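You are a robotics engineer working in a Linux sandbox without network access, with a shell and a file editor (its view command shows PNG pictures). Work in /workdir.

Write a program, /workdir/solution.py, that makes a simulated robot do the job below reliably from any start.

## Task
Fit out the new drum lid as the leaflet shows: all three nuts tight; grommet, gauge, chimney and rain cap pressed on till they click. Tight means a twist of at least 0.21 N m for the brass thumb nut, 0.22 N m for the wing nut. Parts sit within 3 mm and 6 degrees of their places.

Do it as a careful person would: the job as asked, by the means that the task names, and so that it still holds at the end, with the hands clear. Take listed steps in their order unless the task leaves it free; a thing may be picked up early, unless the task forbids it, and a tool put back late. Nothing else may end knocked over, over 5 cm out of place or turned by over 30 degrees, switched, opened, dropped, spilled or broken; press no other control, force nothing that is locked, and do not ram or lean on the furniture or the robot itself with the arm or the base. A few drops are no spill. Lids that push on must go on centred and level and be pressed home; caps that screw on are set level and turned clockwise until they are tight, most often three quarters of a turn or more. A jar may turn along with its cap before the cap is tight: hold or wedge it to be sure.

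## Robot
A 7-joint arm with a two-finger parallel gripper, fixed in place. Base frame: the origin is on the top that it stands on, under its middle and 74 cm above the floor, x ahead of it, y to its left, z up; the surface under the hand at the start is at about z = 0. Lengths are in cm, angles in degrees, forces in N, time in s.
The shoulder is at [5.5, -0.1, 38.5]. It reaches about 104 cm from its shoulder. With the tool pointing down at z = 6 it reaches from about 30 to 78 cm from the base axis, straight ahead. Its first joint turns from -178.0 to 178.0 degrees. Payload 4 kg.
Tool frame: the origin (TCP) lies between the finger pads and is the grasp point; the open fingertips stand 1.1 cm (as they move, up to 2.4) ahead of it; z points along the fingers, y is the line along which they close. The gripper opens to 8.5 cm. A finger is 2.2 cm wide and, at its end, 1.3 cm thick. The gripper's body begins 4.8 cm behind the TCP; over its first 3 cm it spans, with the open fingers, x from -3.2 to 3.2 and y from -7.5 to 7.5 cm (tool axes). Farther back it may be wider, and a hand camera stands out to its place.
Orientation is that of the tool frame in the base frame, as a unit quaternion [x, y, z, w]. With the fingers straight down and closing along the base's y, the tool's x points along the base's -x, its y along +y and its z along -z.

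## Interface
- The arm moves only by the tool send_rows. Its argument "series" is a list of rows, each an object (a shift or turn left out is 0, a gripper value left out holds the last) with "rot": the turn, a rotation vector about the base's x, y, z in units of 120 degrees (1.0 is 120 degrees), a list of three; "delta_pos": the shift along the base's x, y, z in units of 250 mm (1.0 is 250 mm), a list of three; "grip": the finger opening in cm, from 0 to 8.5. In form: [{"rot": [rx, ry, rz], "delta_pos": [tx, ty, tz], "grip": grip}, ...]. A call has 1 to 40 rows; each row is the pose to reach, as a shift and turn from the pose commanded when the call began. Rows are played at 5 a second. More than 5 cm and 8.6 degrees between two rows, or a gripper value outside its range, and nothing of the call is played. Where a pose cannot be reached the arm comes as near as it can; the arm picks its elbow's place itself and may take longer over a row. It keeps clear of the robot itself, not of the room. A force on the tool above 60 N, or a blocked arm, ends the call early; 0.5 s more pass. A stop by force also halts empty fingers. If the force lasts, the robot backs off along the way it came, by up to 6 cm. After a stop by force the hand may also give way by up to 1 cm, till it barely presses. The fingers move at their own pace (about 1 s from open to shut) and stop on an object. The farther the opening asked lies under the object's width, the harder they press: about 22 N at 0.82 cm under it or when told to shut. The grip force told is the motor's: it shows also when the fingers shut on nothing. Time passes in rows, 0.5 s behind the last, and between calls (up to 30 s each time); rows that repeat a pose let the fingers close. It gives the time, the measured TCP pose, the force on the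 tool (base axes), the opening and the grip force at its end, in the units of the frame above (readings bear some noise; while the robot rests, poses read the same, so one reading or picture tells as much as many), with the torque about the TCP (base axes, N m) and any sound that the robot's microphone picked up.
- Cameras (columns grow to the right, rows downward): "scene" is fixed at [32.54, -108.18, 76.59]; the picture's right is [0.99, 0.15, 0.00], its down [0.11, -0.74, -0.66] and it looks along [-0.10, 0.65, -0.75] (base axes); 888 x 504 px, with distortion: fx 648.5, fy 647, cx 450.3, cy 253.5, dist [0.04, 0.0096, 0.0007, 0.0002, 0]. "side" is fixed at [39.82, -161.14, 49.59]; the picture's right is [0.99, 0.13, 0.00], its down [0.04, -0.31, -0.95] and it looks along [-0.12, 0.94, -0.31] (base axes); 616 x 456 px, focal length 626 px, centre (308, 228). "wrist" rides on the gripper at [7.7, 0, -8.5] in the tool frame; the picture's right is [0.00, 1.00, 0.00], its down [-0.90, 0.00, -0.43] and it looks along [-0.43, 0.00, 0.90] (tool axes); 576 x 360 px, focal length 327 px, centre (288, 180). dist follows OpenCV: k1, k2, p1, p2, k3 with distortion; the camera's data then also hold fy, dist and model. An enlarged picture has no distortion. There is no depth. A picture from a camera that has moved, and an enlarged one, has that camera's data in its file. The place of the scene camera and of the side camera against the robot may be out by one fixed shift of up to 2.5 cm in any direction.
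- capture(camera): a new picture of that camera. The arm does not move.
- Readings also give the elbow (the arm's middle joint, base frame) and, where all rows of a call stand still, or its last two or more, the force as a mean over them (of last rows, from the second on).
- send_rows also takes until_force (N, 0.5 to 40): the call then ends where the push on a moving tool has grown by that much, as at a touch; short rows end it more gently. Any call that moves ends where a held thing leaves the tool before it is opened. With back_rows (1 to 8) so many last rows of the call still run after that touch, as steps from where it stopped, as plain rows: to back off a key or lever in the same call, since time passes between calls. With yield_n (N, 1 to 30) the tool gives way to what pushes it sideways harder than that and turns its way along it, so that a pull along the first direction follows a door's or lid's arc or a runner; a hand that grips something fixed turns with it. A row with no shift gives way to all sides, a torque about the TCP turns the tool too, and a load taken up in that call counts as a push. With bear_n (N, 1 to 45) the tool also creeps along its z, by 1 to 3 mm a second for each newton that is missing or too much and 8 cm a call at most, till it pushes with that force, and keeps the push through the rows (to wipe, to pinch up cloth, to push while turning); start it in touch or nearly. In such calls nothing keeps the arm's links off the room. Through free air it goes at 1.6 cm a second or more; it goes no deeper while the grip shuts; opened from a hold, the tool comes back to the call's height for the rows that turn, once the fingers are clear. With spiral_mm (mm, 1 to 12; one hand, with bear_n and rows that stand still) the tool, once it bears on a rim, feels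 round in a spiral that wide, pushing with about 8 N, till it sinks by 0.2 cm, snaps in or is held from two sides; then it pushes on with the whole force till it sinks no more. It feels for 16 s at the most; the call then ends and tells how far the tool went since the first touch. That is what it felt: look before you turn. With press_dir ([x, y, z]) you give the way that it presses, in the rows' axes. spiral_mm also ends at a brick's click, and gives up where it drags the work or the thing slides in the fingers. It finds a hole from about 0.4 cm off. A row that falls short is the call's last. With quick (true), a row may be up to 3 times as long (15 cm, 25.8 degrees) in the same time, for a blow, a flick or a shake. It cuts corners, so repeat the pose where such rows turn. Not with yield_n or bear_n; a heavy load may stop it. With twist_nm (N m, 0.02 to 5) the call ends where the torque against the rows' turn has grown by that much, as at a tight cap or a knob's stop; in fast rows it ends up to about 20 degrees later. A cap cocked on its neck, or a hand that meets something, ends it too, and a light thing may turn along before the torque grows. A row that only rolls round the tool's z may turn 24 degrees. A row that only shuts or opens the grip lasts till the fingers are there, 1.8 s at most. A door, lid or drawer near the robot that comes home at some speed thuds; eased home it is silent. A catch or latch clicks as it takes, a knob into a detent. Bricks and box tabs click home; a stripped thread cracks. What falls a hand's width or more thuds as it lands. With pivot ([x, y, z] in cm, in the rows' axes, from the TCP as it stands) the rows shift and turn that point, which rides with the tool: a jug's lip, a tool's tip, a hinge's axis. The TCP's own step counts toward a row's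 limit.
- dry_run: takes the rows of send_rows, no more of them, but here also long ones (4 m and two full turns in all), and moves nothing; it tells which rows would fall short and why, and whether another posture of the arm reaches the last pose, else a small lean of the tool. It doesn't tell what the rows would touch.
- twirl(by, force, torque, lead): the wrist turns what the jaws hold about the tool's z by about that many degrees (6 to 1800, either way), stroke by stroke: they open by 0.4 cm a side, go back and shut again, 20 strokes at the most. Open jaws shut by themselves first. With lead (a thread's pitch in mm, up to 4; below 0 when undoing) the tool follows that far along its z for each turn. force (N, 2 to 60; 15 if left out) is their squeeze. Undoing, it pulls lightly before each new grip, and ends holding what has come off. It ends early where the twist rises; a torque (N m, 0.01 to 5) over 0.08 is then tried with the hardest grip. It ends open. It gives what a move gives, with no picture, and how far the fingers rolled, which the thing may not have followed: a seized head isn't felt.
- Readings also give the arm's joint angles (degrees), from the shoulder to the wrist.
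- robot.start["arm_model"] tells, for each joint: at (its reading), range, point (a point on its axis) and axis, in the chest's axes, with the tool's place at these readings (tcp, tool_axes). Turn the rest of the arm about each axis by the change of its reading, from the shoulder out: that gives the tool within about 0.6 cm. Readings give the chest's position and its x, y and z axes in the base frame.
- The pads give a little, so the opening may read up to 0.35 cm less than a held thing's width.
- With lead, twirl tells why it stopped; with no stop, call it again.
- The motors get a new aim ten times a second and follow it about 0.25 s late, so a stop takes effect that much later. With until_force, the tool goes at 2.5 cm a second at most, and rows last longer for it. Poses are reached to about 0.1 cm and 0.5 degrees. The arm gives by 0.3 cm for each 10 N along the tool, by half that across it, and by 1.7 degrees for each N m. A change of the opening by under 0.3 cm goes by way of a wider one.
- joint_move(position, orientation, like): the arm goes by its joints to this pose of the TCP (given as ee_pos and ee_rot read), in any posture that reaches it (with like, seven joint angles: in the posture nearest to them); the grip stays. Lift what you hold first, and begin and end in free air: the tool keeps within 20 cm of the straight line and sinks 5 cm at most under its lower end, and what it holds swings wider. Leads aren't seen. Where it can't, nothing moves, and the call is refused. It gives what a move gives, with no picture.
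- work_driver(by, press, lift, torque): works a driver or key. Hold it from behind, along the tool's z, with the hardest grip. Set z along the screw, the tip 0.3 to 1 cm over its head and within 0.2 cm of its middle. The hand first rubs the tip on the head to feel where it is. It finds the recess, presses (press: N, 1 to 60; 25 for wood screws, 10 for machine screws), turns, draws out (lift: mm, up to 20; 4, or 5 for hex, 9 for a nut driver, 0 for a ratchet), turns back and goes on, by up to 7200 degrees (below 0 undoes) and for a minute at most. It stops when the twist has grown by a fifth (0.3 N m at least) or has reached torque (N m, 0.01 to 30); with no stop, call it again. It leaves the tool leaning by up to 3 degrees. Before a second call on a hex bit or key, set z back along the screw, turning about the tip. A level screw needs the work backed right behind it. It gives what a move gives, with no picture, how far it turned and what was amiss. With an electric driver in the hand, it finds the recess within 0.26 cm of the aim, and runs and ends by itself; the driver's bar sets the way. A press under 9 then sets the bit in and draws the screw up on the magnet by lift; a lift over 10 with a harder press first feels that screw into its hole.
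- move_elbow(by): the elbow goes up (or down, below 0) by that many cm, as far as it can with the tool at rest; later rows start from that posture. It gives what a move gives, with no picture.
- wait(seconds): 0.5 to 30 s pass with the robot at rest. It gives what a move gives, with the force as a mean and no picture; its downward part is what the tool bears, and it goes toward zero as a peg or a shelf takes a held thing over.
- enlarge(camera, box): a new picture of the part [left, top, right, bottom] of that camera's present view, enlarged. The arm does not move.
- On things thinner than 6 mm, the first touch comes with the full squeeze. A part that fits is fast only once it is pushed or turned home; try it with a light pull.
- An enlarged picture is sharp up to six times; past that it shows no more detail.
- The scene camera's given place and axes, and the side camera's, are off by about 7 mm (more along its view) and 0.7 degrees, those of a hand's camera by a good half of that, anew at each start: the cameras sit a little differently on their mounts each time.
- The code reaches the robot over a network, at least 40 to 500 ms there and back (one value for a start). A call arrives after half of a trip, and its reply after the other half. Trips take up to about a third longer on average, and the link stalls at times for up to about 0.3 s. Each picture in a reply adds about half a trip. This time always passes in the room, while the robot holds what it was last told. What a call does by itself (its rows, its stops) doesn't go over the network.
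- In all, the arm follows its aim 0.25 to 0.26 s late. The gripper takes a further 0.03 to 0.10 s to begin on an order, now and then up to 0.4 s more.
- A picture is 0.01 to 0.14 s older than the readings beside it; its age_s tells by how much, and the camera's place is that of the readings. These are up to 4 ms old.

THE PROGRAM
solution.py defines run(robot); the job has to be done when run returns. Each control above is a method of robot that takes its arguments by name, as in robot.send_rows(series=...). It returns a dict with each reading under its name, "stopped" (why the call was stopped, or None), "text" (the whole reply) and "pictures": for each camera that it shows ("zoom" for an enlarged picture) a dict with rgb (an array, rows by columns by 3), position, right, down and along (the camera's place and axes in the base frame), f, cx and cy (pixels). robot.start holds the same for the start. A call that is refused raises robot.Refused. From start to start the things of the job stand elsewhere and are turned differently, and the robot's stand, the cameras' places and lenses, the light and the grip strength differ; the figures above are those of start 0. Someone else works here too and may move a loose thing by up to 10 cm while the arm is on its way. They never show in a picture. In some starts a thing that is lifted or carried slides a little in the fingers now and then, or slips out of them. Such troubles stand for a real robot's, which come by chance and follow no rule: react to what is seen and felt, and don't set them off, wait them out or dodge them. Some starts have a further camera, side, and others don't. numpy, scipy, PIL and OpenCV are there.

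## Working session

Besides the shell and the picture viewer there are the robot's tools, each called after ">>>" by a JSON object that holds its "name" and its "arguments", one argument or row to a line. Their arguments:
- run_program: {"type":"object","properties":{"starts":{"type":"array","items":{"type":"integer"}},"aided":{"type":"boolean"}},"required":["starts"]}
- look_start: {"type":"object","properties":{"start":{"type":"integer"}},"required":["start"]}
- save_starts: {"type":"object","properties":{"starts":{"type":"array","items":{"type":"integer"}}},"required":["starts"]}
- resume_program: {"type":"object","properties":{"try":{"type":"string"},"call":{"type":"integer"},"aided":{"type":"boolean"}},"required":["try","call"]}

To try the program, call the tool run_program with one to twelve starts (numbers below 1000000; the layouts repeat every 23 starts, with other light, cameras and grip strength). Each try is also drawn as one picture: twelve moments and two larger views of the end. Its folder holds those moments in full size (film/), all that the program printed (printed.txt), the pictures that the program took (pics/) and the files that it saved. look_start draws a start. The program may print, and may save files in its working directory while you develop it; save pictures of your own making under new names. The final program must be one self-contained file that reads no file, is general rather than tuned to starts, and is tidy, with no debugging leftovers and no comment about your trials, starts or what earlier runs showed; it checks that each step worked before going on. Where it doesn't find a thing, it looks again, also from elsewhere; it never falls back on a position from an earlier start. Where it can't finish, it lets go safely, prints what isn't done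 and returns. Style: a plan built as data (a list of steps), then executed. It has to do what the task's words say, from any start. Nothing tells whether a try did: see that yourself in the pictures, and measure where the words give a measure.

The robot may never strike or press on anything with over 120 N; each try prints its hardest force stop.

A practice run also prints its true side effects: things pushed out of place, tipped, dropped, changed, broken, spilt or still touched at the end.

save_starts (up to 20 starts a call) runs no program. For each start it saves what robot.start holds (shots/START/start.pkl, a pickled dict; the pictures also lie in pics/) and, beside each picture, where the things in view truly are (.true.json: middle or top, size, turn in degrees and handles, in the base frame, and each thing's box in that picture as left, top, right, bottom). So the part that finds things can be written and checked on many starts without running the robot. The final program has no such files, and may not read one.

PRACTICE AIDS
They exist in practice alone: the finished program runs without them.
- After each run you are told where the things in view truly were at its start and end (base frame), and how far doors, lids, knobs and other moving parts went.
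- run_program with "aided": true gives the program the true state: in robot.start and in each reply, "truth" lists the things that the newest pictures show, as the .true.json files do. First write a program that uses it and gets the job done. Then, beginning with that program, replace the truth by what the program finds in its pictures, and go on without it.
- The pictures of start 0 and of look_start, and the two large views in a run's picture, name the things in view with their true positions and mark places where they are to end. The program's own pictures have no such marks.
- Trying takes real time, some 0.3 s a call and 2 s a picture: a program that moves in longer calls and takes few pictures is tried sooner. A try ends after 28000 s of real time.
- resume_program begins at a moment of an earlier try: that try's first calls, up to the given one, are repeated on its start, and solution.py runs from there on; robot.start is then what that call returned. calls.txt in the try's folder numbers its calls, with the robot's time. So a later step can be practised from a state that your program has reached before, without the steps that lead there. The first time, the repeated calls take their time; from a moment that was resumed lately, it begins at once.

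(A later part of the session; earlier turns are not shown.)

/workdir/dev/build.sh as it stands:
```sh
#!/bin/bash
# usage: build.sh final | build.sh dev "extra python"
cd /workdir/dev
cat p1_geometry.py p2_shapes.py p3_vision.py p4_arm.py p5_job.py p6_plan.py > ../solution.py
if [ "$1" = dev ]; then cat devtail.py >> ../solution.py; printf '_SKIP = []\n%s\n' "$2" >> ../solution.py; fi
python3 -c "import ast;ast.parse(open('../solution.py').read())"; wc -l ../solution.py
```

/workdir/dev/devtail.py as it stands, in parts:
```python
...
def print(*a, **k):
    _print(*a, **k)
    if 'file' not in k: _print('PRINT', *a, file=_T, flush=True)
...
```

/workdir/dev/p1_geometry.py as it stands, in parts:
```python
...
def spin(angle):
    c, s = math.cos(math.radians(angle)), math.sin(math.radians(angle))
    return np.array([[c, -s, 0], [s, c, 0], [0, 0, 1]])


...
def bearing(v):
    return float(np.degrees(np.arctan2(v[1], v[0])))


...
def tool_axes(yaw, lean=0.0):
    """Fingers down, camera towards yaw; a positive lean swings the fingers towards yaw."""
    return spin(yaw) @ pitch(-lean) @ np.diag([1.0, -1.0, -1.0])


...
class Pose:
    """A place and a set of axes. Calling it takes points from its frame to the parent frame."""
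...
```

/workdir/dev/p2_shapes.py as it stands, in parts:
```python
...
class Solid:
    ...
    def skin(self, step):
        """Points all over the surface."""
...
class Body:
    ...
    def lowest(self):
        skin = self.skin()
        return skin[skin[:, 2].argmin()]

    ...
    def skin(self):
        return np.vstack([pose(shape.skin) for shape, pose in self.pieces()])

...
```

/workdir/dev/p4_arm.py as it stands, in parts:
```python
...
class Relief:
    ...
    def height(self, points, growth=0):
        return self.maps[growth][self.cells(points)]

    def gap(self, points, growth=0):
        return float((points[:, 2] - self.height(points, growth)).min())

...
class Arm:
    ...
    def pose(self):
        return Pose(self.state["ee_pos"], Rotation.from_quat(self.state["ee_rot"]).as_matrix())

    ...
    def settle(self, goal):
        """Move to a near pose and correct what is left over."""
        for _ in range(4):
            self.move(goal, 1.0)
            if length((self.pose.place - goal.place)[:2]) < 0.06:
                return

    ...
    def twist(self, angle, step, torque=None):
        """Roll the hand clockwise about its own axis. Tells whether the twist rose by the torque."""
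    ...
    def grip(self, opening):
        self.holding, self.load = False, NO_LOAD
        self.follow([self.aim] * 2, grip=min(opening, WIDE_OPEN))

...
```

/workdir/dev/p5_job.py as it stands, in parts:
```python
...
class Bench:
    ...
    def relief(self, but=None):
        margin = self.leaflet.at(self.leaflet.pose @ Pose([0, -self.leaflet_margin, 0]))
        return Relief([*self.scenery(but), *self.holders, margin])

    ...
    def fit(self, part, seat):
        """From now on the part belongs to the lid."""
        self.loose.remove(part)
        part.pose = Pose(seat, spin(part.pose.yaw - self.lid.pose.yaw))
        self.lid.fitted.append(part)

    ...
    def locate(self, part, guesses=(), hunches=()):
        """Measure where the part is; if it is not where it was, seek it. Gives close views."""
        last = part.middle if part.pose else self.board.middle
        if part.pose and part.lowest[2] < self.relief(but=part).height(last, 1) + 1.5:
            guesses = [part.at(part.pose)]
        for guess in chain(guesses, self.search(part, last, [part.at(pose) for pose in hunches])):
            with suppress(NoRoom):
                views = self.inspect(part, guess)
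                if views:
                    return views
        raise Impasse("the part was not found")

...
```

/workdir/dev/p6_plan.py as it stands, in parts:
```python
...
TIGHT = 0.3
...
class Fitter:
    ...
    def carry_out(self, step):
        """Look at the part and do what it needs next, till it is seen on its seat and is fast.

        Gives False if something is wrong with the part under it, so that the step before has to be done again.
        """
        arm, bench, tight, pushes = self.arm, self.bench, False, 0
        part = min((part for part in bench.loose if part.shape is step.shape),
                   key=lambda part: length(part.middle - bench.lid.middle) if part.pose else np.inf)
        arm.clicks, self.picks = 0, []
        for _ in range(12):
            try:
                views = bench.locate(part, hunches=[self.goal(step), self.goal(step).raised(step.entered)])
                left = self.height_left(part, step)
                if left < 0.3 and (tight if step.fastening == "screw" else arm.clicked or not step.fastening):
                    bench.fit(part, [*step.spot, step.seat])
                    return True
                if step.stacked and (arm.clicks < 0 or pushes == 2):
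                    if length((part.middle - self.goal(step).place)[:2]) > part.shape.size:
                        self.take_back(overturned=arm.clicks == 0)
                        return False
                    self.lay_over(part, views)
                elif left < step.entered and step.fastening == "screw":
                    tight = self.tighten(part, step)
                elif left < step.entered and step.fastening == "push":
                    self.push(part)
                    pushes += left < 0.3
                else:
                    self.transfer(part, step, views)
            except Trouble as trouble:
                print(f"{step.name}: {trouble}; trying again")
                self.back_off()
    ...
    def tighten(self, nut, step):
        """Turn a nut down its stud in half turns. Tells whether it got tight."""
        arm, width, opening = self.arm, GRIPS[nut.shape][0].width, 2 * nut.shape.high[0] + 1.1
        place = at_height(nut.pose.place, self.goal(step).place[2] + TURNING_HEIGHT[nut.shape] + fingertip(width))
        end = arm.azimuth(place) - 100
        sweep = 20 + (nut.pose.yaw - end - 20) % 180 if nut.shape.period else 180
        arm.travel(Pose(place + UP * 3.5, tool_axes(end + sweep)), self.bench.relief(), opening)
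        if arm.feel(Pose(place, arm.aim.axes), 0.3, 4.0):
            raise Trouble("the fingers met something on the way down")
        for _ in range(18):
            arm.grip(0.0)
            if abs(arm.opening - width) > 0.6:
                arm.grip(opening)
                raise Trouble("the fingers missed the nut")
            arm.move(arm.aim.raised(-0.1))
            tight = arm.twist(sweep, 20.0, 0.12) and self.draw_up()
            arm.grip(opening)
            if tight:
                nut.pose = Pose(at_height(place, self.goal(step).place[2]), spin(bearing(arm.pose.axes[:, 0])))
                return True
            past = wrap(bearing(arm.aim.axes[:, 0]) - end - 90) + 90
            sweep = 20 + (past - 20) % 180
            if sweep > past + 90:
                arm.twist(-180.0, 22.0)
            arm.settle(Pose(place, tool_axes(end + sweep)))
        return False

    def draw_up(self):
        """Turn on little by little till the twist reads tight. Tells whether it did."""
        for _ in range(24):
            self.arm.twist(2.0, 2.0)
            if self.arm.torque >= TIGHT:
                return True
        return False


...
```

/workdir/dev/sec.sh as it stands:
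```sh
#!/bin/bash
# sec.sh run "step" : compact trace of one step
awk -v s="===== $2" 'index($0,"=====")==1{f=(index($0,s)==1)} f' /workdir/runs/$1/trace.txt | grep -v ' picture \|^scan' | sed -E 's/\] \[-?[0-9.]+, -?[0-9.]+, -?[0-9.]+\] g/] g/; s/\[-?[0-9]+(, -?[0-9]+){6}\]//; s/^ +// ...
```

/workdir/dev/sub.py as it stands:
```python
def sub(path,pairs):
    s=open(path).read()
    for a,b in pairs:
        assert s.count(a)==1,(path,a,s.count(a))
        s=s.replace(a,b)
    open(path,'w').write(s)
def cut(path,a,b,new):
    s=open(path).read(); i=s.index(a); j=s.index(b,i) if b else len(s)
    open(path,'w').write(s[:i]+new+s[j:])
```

```bash
cd /workdir/dev; for s in 92 93 94 95; do echo == $s; grep -E "=====|snap|pop|thud|sink|crack" ../runs/024_start$s/trace.txt | sed -e 's/ t [0-9.]* / /' | tail -n +9 | cut -c1-170; done; ./sec.sh 024_start95 "rain cap" 200 | cut -c1-200
```

```text
== 92
===== grommet call 18
    36 send 5 until=4.0 [23.92, -30.51, 7.09] F [-0.7, 0.0, 0.4] [0.06, 0.01, -0.02] g 2.53 33.5 [-66, 48, -23, 123, 66, 32, 16] snap row 4: FORCE by as much as was asked
sink left -0.08 of 0.80 [0.0s]
===== gauge call 43
sink left 1.70 of 4.20 [0.0s]
    64 send 22 until=14.0 [23.47, -30.8, 8.5] F [-1.3, 0.7, 7.9] [-0.02, 0.0, -0.01] g 4.67 33.4 [-73, 42, -14, 127, 42, 11, -9] snap 
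===== chimney call 71
    94 send 5 until=4.0 [15.3, -22.43, 10.43] F [0.1, -0.8, -3.1] [0.05, -0.06, 0.0] g 4.27 33.5 [-75, 37, -12, 137, 30, 17, -24] snap row 4: FORCE by as much as was aske
sink left -0.08 of 1.43 [0.0s]
===== rain cap call 101
    131 send 19 until=1.5 [15.17, -22.48, 16.87] F [-0.4, 0.3, -0.1] [0.02, -0.02, -0.03] g 0.02 27.4 [-92, 27, -26, 135, 16, 29, -42] snap row 8: FORCE by as much as was
== 93
===== grommet call 18
    35 send 5 until=4.0 [23.14, -32.58, 7.1] F [-0.1, 0.6, 1.4] [-0.04, -0.05, -0.02] g 2.59 34.1 [-86, 48, -19, 120, 7, 16, -86] snap row 4: FORCE by as much as was aske
sink left -0.03 of 0.80 [0.0s]
===== gauge call 42
sink left 1.77 of 4.20 [0.0s]
    66 send 22 until=14.0 [23.33, -32.32, 8.45] F [-1.7, 2.1, 11.6] [0.1, 0.0, 0.04] g 4.7 33.8 [-85, 45, -25, 127, 64, 12, -11] snap 
===== chimney call 73
    93 send 6 until=4.0 [15.43, -23.87, 10.54] F [0.1, -0.3, -2.0] [-0.03, 0.11, 0.07] g 4.29 34.2 [-84, 39, -23, 134, 42, 22, -37] snap row 4: FORCE by as much as was as
sink left 0.05 of 1.43 [0.0s]
===== rain cap call 100
    136 send 13 until=1.5 [15.37, -23.97, 16.81] F [-0.1, 0.2, -0.1] [-0.02, 0.0, -0.01] g 0.02 28.0 [-98, 29, -38, 135, 35, 30, -37] snap row 3: FORCE by as much as was 
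== 94
===== grommet call 18
    36 send 5 until=4.0 [24.52, -33.33, 7.1] F [0.0, -0.1, -1.6] [0.05, 0.0, -0.08] g 2.52 36.1 [-48, 45, 6, 122, 33, 14, -116] snap row 4: FORCE by as much as was asked;
sink left -0.04 of 0.80 [0.0s]
===== gauge call 43
sink left 1.80 of 4.20 [0.0s]
    65 send 22 until=14.0 [24.06, -33.63, 8.43] F [-1.4, 1.8, 8.4] [0.11, 0.01, 0.01] g 4.7 35.1 [-89, 47, -31, 124, 64, 18, -10] snap 
===== chimney call 72
    92 send 6 until=4.0 [15.91, -25.38, 10.53] F [-0.4, -0.5, -2.4] [0.06, -0.06, 0.0] g 4.42 35.0 [-82, 38, -18, 135, 41, 16, -48] snap row 4: FORCE by as much as was as
sink left 0.04 of 1.43 [0.0s]
===== rain cap call 99
    129 send 13 until=1.5 [15.98, -25.26, 16.78] F [-0.5, -0.7, 0.2] [-0.01, 0.0, 0.01] g 0.0 29.6 [-75, 23, -8, 137, 8, 20, -98] snap row 3: FORCE by as much as was aske
== 95
===== grommet call 22
    39 send 5 until=4.0 [24.28, -30.09, 7.08] F [-2.8, -0.7, -1.3] [-0.13, 0.0, -0.06] g 2.47 44.1 [-65, 48, -23, 123, 68, 32, 15] snap row 4: FORCE by as much as was ask
sink left -0.02 of 0.80 [0.0s]
===== gauge call 46
sink left 1.82 of 4.20 [0.0s]
    67 send 22 until=14.0 [23.72, -30.3, 8.47] F [-1.4, 1.9, 7.6] [0.03, 0.06, 0.02] g 4.69 42.0 [-76, 42, -15, 130, 44, 6, 9] snap 
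===== chimney call 74
    96 send 6 until=4.0 [15.36, -22.3, 10.39] F [-0.7, -1.9, -3.2] [0.08, -0.03, -0.05] g 4.41 42.7 [-75, 37, -8, 137, 17, 15, -23] snap row 4: FORCE by as much as was as
sink left 0.03 of 1.43 [0.0s]
===== rain cap call 103
    148 send 14 until=1.5 [15.4, -22.36, 16.86] F [0.8, 1.0, 0.3] [-0.04, -0.01, -0.01] g 0.0 31.7 [-85, 24, -22, 138, 21, 25, -22] snap row 3: FORCE by as much as was as
===== rain cap call 103
104 send 17 [43.83, -51.1, 14.58] F [0.28, -0.36, -0.27] g 8.52 0.0   
106 send 7 [50.6, -45.44, 14.6] F [-0.08, -0.26, 0.03] g 8.52 0.0   
recognise cap q 0.77 [ 47.31 -48.71   0.87] tilt 0.0 yaw 0.0 | true-est [ 0.09 -0.09  0.13] tilt 0 yaw -45.0 [2.6s]
best square lean 8 slants 8/8 w 5.60 hand [ 0.02 -0.06  2.75] cost 0.53 pick [ 68.39   3.48  68.82 -22.53] place [29.13  2.3  20.34 -3.54] target [ 15.28 -22.14  10.29] tilt 0 yaw 2 [1.2s]
108 send 10 [47.32, -48.76, 8.38] F [0.17, -0.32, 0.21] g 7.03 0.0   
refine cap [0.1, 0.1, 0.1] q 0.05 moved [0.11 0.06 0.04] [0. 0. 0.] [ 47.43 -48.65   1.03] tilt 0.0 yaw 0.0 | true-est [-4.93  5.35 -0.03] tilt 0 yaw -50.0
PRINT rain cap: the part is no longer where it was; trying again
110 send 11 [43.86, -51.23, 14.7] F [-0.28, 0.02, -0.06] g 8.53 0.0   
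112 send 7 [50.5, -45.51, 14.63] F [0.15, -0.23, -0.05] g 8.53 0.0   
recognise cap q 0.01 [ 47.23 -48.72   1.2 ] tilt 0.0 yaw 0.0 | true-est [-4.73  5.42 -0.2 ] tilt 0 yaw -50.0 [0.3s]
pin_down cap 0.12 [ 44.9 -46.1   3.9] t66; 0.09 [ 45.3 -46.8   3.5] t66; 0.06 [ 45.3 -46.6   3.1] t65; | true-est [-2.41  2.85 -0.88] tilt 0 yaw -50.0 [4.4s]
recognise cap q 0.14 [ 46.2  -47.45   3.11] tilt 67.7 yaw 133.3 | true-est [-2.42  2.82 -0.87] tilt 0 yaw -50.0 [0.2s]
114 send 1 [50.51, -45.52, 15.32] F [-0.2, 0.4, 0.0] g 8.53 0.1   
115 send 7 [50.29, -44.78, 25.31] F [-0.37, 0.01, 0.34] g 8.53 0.0   
117 send 7 [43.09, -50.94, 25.29] F [-0.33, -0.14, -0.17] g 8.53 0.0   
pin_down cap 0.62 [ 42.4 -43.2   2.9] t0; 0.61 [ 42.4 -43.2   2.9] t0; 0.61 [ 42.4 -43.2   2.9] t0; | true-est [ 0.08 -0.14  0.11] tilt 0 yaw -50.0 [6.7s]
119 send 8 [38.95, -45.77, 14.59] F [0.18, 0.22, -0.25] g 8.53 0.0   
121 send 7 [45.72, -40.04, 14.57] F [0.21, -0.14, 0.18] g 8.53 0.0   
recognise cap q 0.75 [ 42.43 -43.18   0.9 ] tilt 0.0 yaw 0.0 | true-est [ 0.07 -0.12  0.1 ] tilt 0 yaw -50.0 [2.5s]
best square lean 8 slants 8/8 w 5.60 hand [ 0.02 -0.06  2.75] cost 0.53 pick [ 61.03   3.98  53.61 -21.13] place [29.13  2.3  20.34 -3.54] target [ 15.28 -22.14  10.29] tilt 0 yaw 2 [1.7s]
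123 send 10 [42.49, -43.17, 8.34] F [-0.29, -0.18, -0.19] g 7.03 0.1   
refine cap [0.1, 0.1, 0.1] q 0.67 moved [ 0.02  0.03 -0.12] [0. 0. 0.] [ 42.45 -43.15   0.86] tilt 0.0 yaw 0.0 | true-est [ 0.05 -0.15  0.14] tilt 0 yaw -50.0
refine cap [0.2, 0.2, 0.2] q 0.66 moved [ 0.01  0.   -0.09] [0. 0. 0.] [ 42.44 -43.18   0.9 ] tilt 0.0 yaw 0.0 | true-est [ 0.06 -0.12  0.1 ] tilt 0 yaw -50.0
125 send 2 [42.52, -43.27, 8.31] F [-0.5, -0.6, -0.6] g 7.03 0.1   
126 send 10 until=5.0 [42.45, -43.23, 4.14] F [-0.4, 0.5, 0.6] g 7.03 0.0   
127 send 6 until=2.5 [42.38, -43.25, 3.62] F [-0.2, 0.4, -1.1] g 7.03 0.1   
128 send 2 [42.43, -43.23, 3.68] F [-0.11, 0.12, 0.1] g 5.51 43.4   
129 send 8 until=8.0 [42.36, -43.28, 7.12] F [0.3, -0.4, -0.9] g 5.51 43.2   
130 send 16 [15.3, -22.21, 16.74] F [-0.17, 0.25, -0.47] g 5.51 43.0   
refine cap [0.15, 0.05, 0.15] q 0.70 moved [-0.06  0.04 -0.03] [-0.25  0.08  0.  ] [ 15.23 -22.1   13.99] tilt 0.1 yaw 2.0 | true-est [ 0.07 -0.1   0.11] tilt 1 yaw -48.0
check_hold held [0.28 0.04 2.74] [ 15.23 -22.1   13.99] tilt 0.1 yaw 2.0 | true-est [ 0.07 -0.1   0.11] tilt 1 yaw -48.0 [0.1s]
refine new drum lid [0.4, 0.4, 0.03] q 0.62 moved [-0.05 -0.01  0.  ] [ 0.    0.   -0.26] [ 14.29 -31.66  -0.01] tilt 0.0 yaw -43.3 | true-est [ 0.01 -0.04  0.06] tilt 0 yaw -44.0
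133 send 4 [15.33, -22.26, 14.6] F [-0.1, 0.8, -1.2] g 5.51 43.5   
134 send 7 until=1.2 [15.35, -22.3, 14.07] F [0.6, -0.3, -0.3] g 5.51 43.2   
135 send 2 [15.36, -22.31, 14.08] F [0.13, 0.09, 0.0] g 6.96 0.1   
136 send 3 [15.41, -22.59, 16.07] F [0.5, 0.0, 0.4] g 6.96 0.1   
137 send 9 [11.58, -24.95, 28.86] F [-0.11, 0.21, 0.5] g 8.52 0.1   
139 send 8 [20.14, -21.13, 28.76] F [-0.04, 0.0, 0.0] g 8.52 0.1   
pin_down cap 0.68 [ 15.3 -22.1  12.4] t0; 0.56 [ 15.2 -21.9   5.9] t12; 0.43 [ 15.3 -22.1   7.3] t174; | true-est [ 0.02 -0.09  0.07] tilt 0 yaw -46.0 [5.4s]
141 send 5 [20.01, -21.83, 23.83] F [-0.25, -0.21, -0.29] g 8.52 0.0   
143 send 7 [12.03, -25.4, 23.98] F [-0.07, 0.21, -0.23] g 8.52 0.0   
recognise cap q 0.72 [ 15.28 -22.13  10.37] tilt 0.0 yaw -43.3 | true-est [ 0.02 -0.07  0.13] tilt 0 yaw -46.0 [1.9s]
145 send 6 [15.3, -22.28, 18.88] F [0.26, 0.12, -0.34] g 0.0 31.8   
146 send 3 [15.36, -22.26, 17.27] F [-0.3, -1.3, 0.4] g 0.0 32.0   
147 send 19 until=1.5 [15.39, -22.33, 16.89] F [0.3, 0.4, 0.5] g 0.0 34.2   row 8: FORCE by as much as was asked; th
148 send 14 until=1.5 [15.4, -22.36, 16.86] F [0.8, 1.0, 0.3] g 0.0 31.7  snap row 3: FORCE by as much as was asked; th
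149 send 4 [15.39, -22.3, 18.87] F [-0.3, -0.5, -0.1] g 0.0 31.7   
150 send 7 [11.49, -25.07, 28.82] F [-0.32, 0.27, 0.77] g 8.48 0.1   
152 send 8 [20.15, -21.1, 28.83] F [-0.02, -0.06, 0.26] g 8.48 0.1   
pin_down cap 0.68 [ 15.3 -22.1  12.3] t0; 0.52 [ 15.2 -21.9   5.9] t14; 0.43 [ 15.3 -22.1   7.2] t175; | true-est [ 0.02 -0.1   0.12] tilt 0 yaw -46.0 [3.9s]
154 send 5 [20.12, -21.9, 23.75] F [0.14, -0.33, -0.38] g 8.48 0.0   
156 send 8 [12.09, -25.32, 23.8] F [-0.08, 0.1, 0.09] g 8.48 0.0   
recognise cap q 0.69 [ 15.26 -22.09  10.25] tilt 0.0 yaw -43.3 | true-est [ 0.04 -0.11  0.15] tilt 0 yaw -46.0 [2.3s]
158 send 4 [12.02, -25.34, 29.86] F [-0.9, -0.6, -0.1] g 8.48 0.0   
PRINT end calls 158 cpu 206
```

```bash
cd /workdir; sed -n '30,40p' runs/024_start92/calls.txt | cut -c1-300; ls runs/024_start92/pics | head -5; du -sh runs; df -h /workdir | tail -1
```

```text
30 140.9 s send_rows
31 141.1 s enlarge
32 141.4 s capture
33 143.0 s send_rows
34 144.1 s send_rows
35 147.4 s send_rows
36 148.9 s send_rows
37 150.4 s send_rows
38 151.9 s send_rows
39 153.1 s send_rows
40 157.6 s send_rows
000_scene.json
000_scene.png
000_side.json
000_side.png
000_wrist.json
1.4G	runs
/dev/vda        252G  2.9G   79G   4% /
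```

View /workdir/runs/024_start92/film.png

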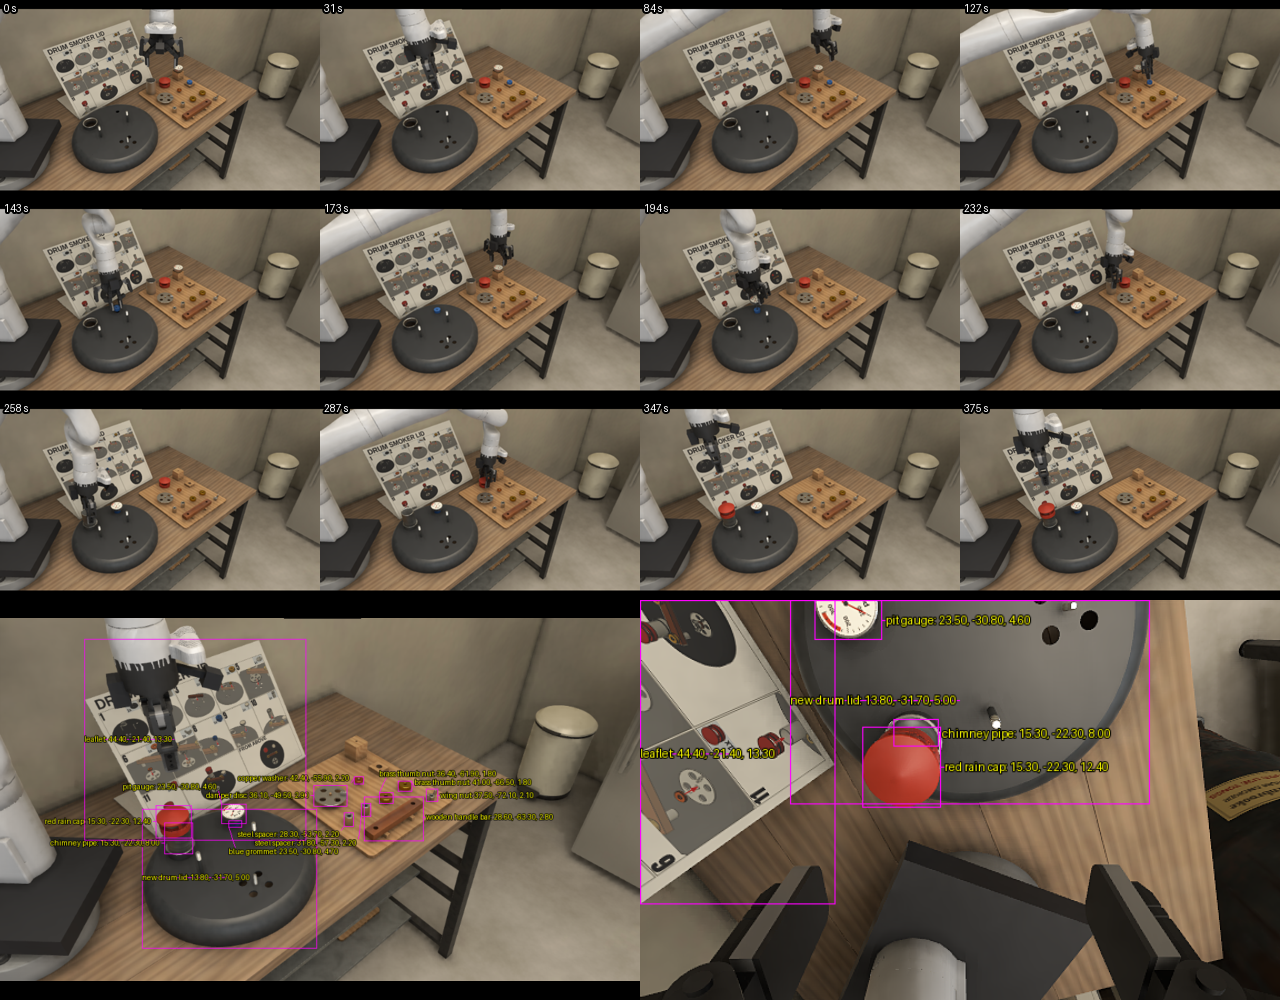

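```bash
cd /workdir/dev; export OMP_NUM_THREADS=1; python3 - <<'E'
from sub import *
sub('p5_job.py',[
('''part.lowest[2] < self.relief(but=part).height(last, 1) + 1.5:''','''self.relief(but=part).gap(part.skin(), 1) < 1.5:''')])
sub('p6_plan.py',[
('''        arm, bench, tight, pushes = self.arm, self.bench, False, 0
''','''        arm, bench, torque, pushes = self.arm, self.bench, 0.0, 0
'''),
('''                if left < 0.3 and (tight if step.fastening == "screw" else arm.clicked or not step.fastening):
                    bench.fit(part, [*step.spot, step.seat])
''','''                if left < 0.3 and (torque if step.fastening == "screw" else arm.clicked or not step.fastening):
                    bench.fit(part, [*step.spot, step.seat])
                    state = f"tight at {torque:.2f} N m" if torque else "latched" if step.fastening else "in place"
                    print(f"{step.name}: {state}")
'''),
('''tight = self.tighten(part, step)''','''torque = self.tighten(part, step)'''),
('''"""Turn a nut down its stud in half turns. Tells whether it got tight."""''','''"""Turn a nut down its stud in half turns. Gives the torque at which it got tight, or 0."""'''),
('''            tight = arm.twist(sweep, 20.0, 0.12) and self.draw_up()
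            arm.grip(opening)
            if tight:
''','''            torque = self.draw_up() if arm.twist(sweep, 20.0, 0.12) else 0.0
            arm.grip(opening)
            if torque:
'''),
('''spin(bearing(arm.pose.axes[:, 0])))
                return True
''','''spin(bearing(arm.pose.axes[:, 0])))
                return torque
'''),
('''            arm.settle(Pose(place, tool_axes(end + sweep)))
        return False
''','''            arm.settle(Pose(place, tool_axes(end + sweep)))
        return 0.0
'''),
('''till the twist reads tight. Tells whether it did."""''','''till the twist reads tight. Gives that reading, or 0."""'''),
('''            if self.arm.torque >= TIGHT:
                return True
        return False
''','''            if self.arm.torque >= TIGHT:
                return self.arm.torque
        return 0.0
''')])
E
./build.sh dev ""
```

```text
1819 ../solution.py
```

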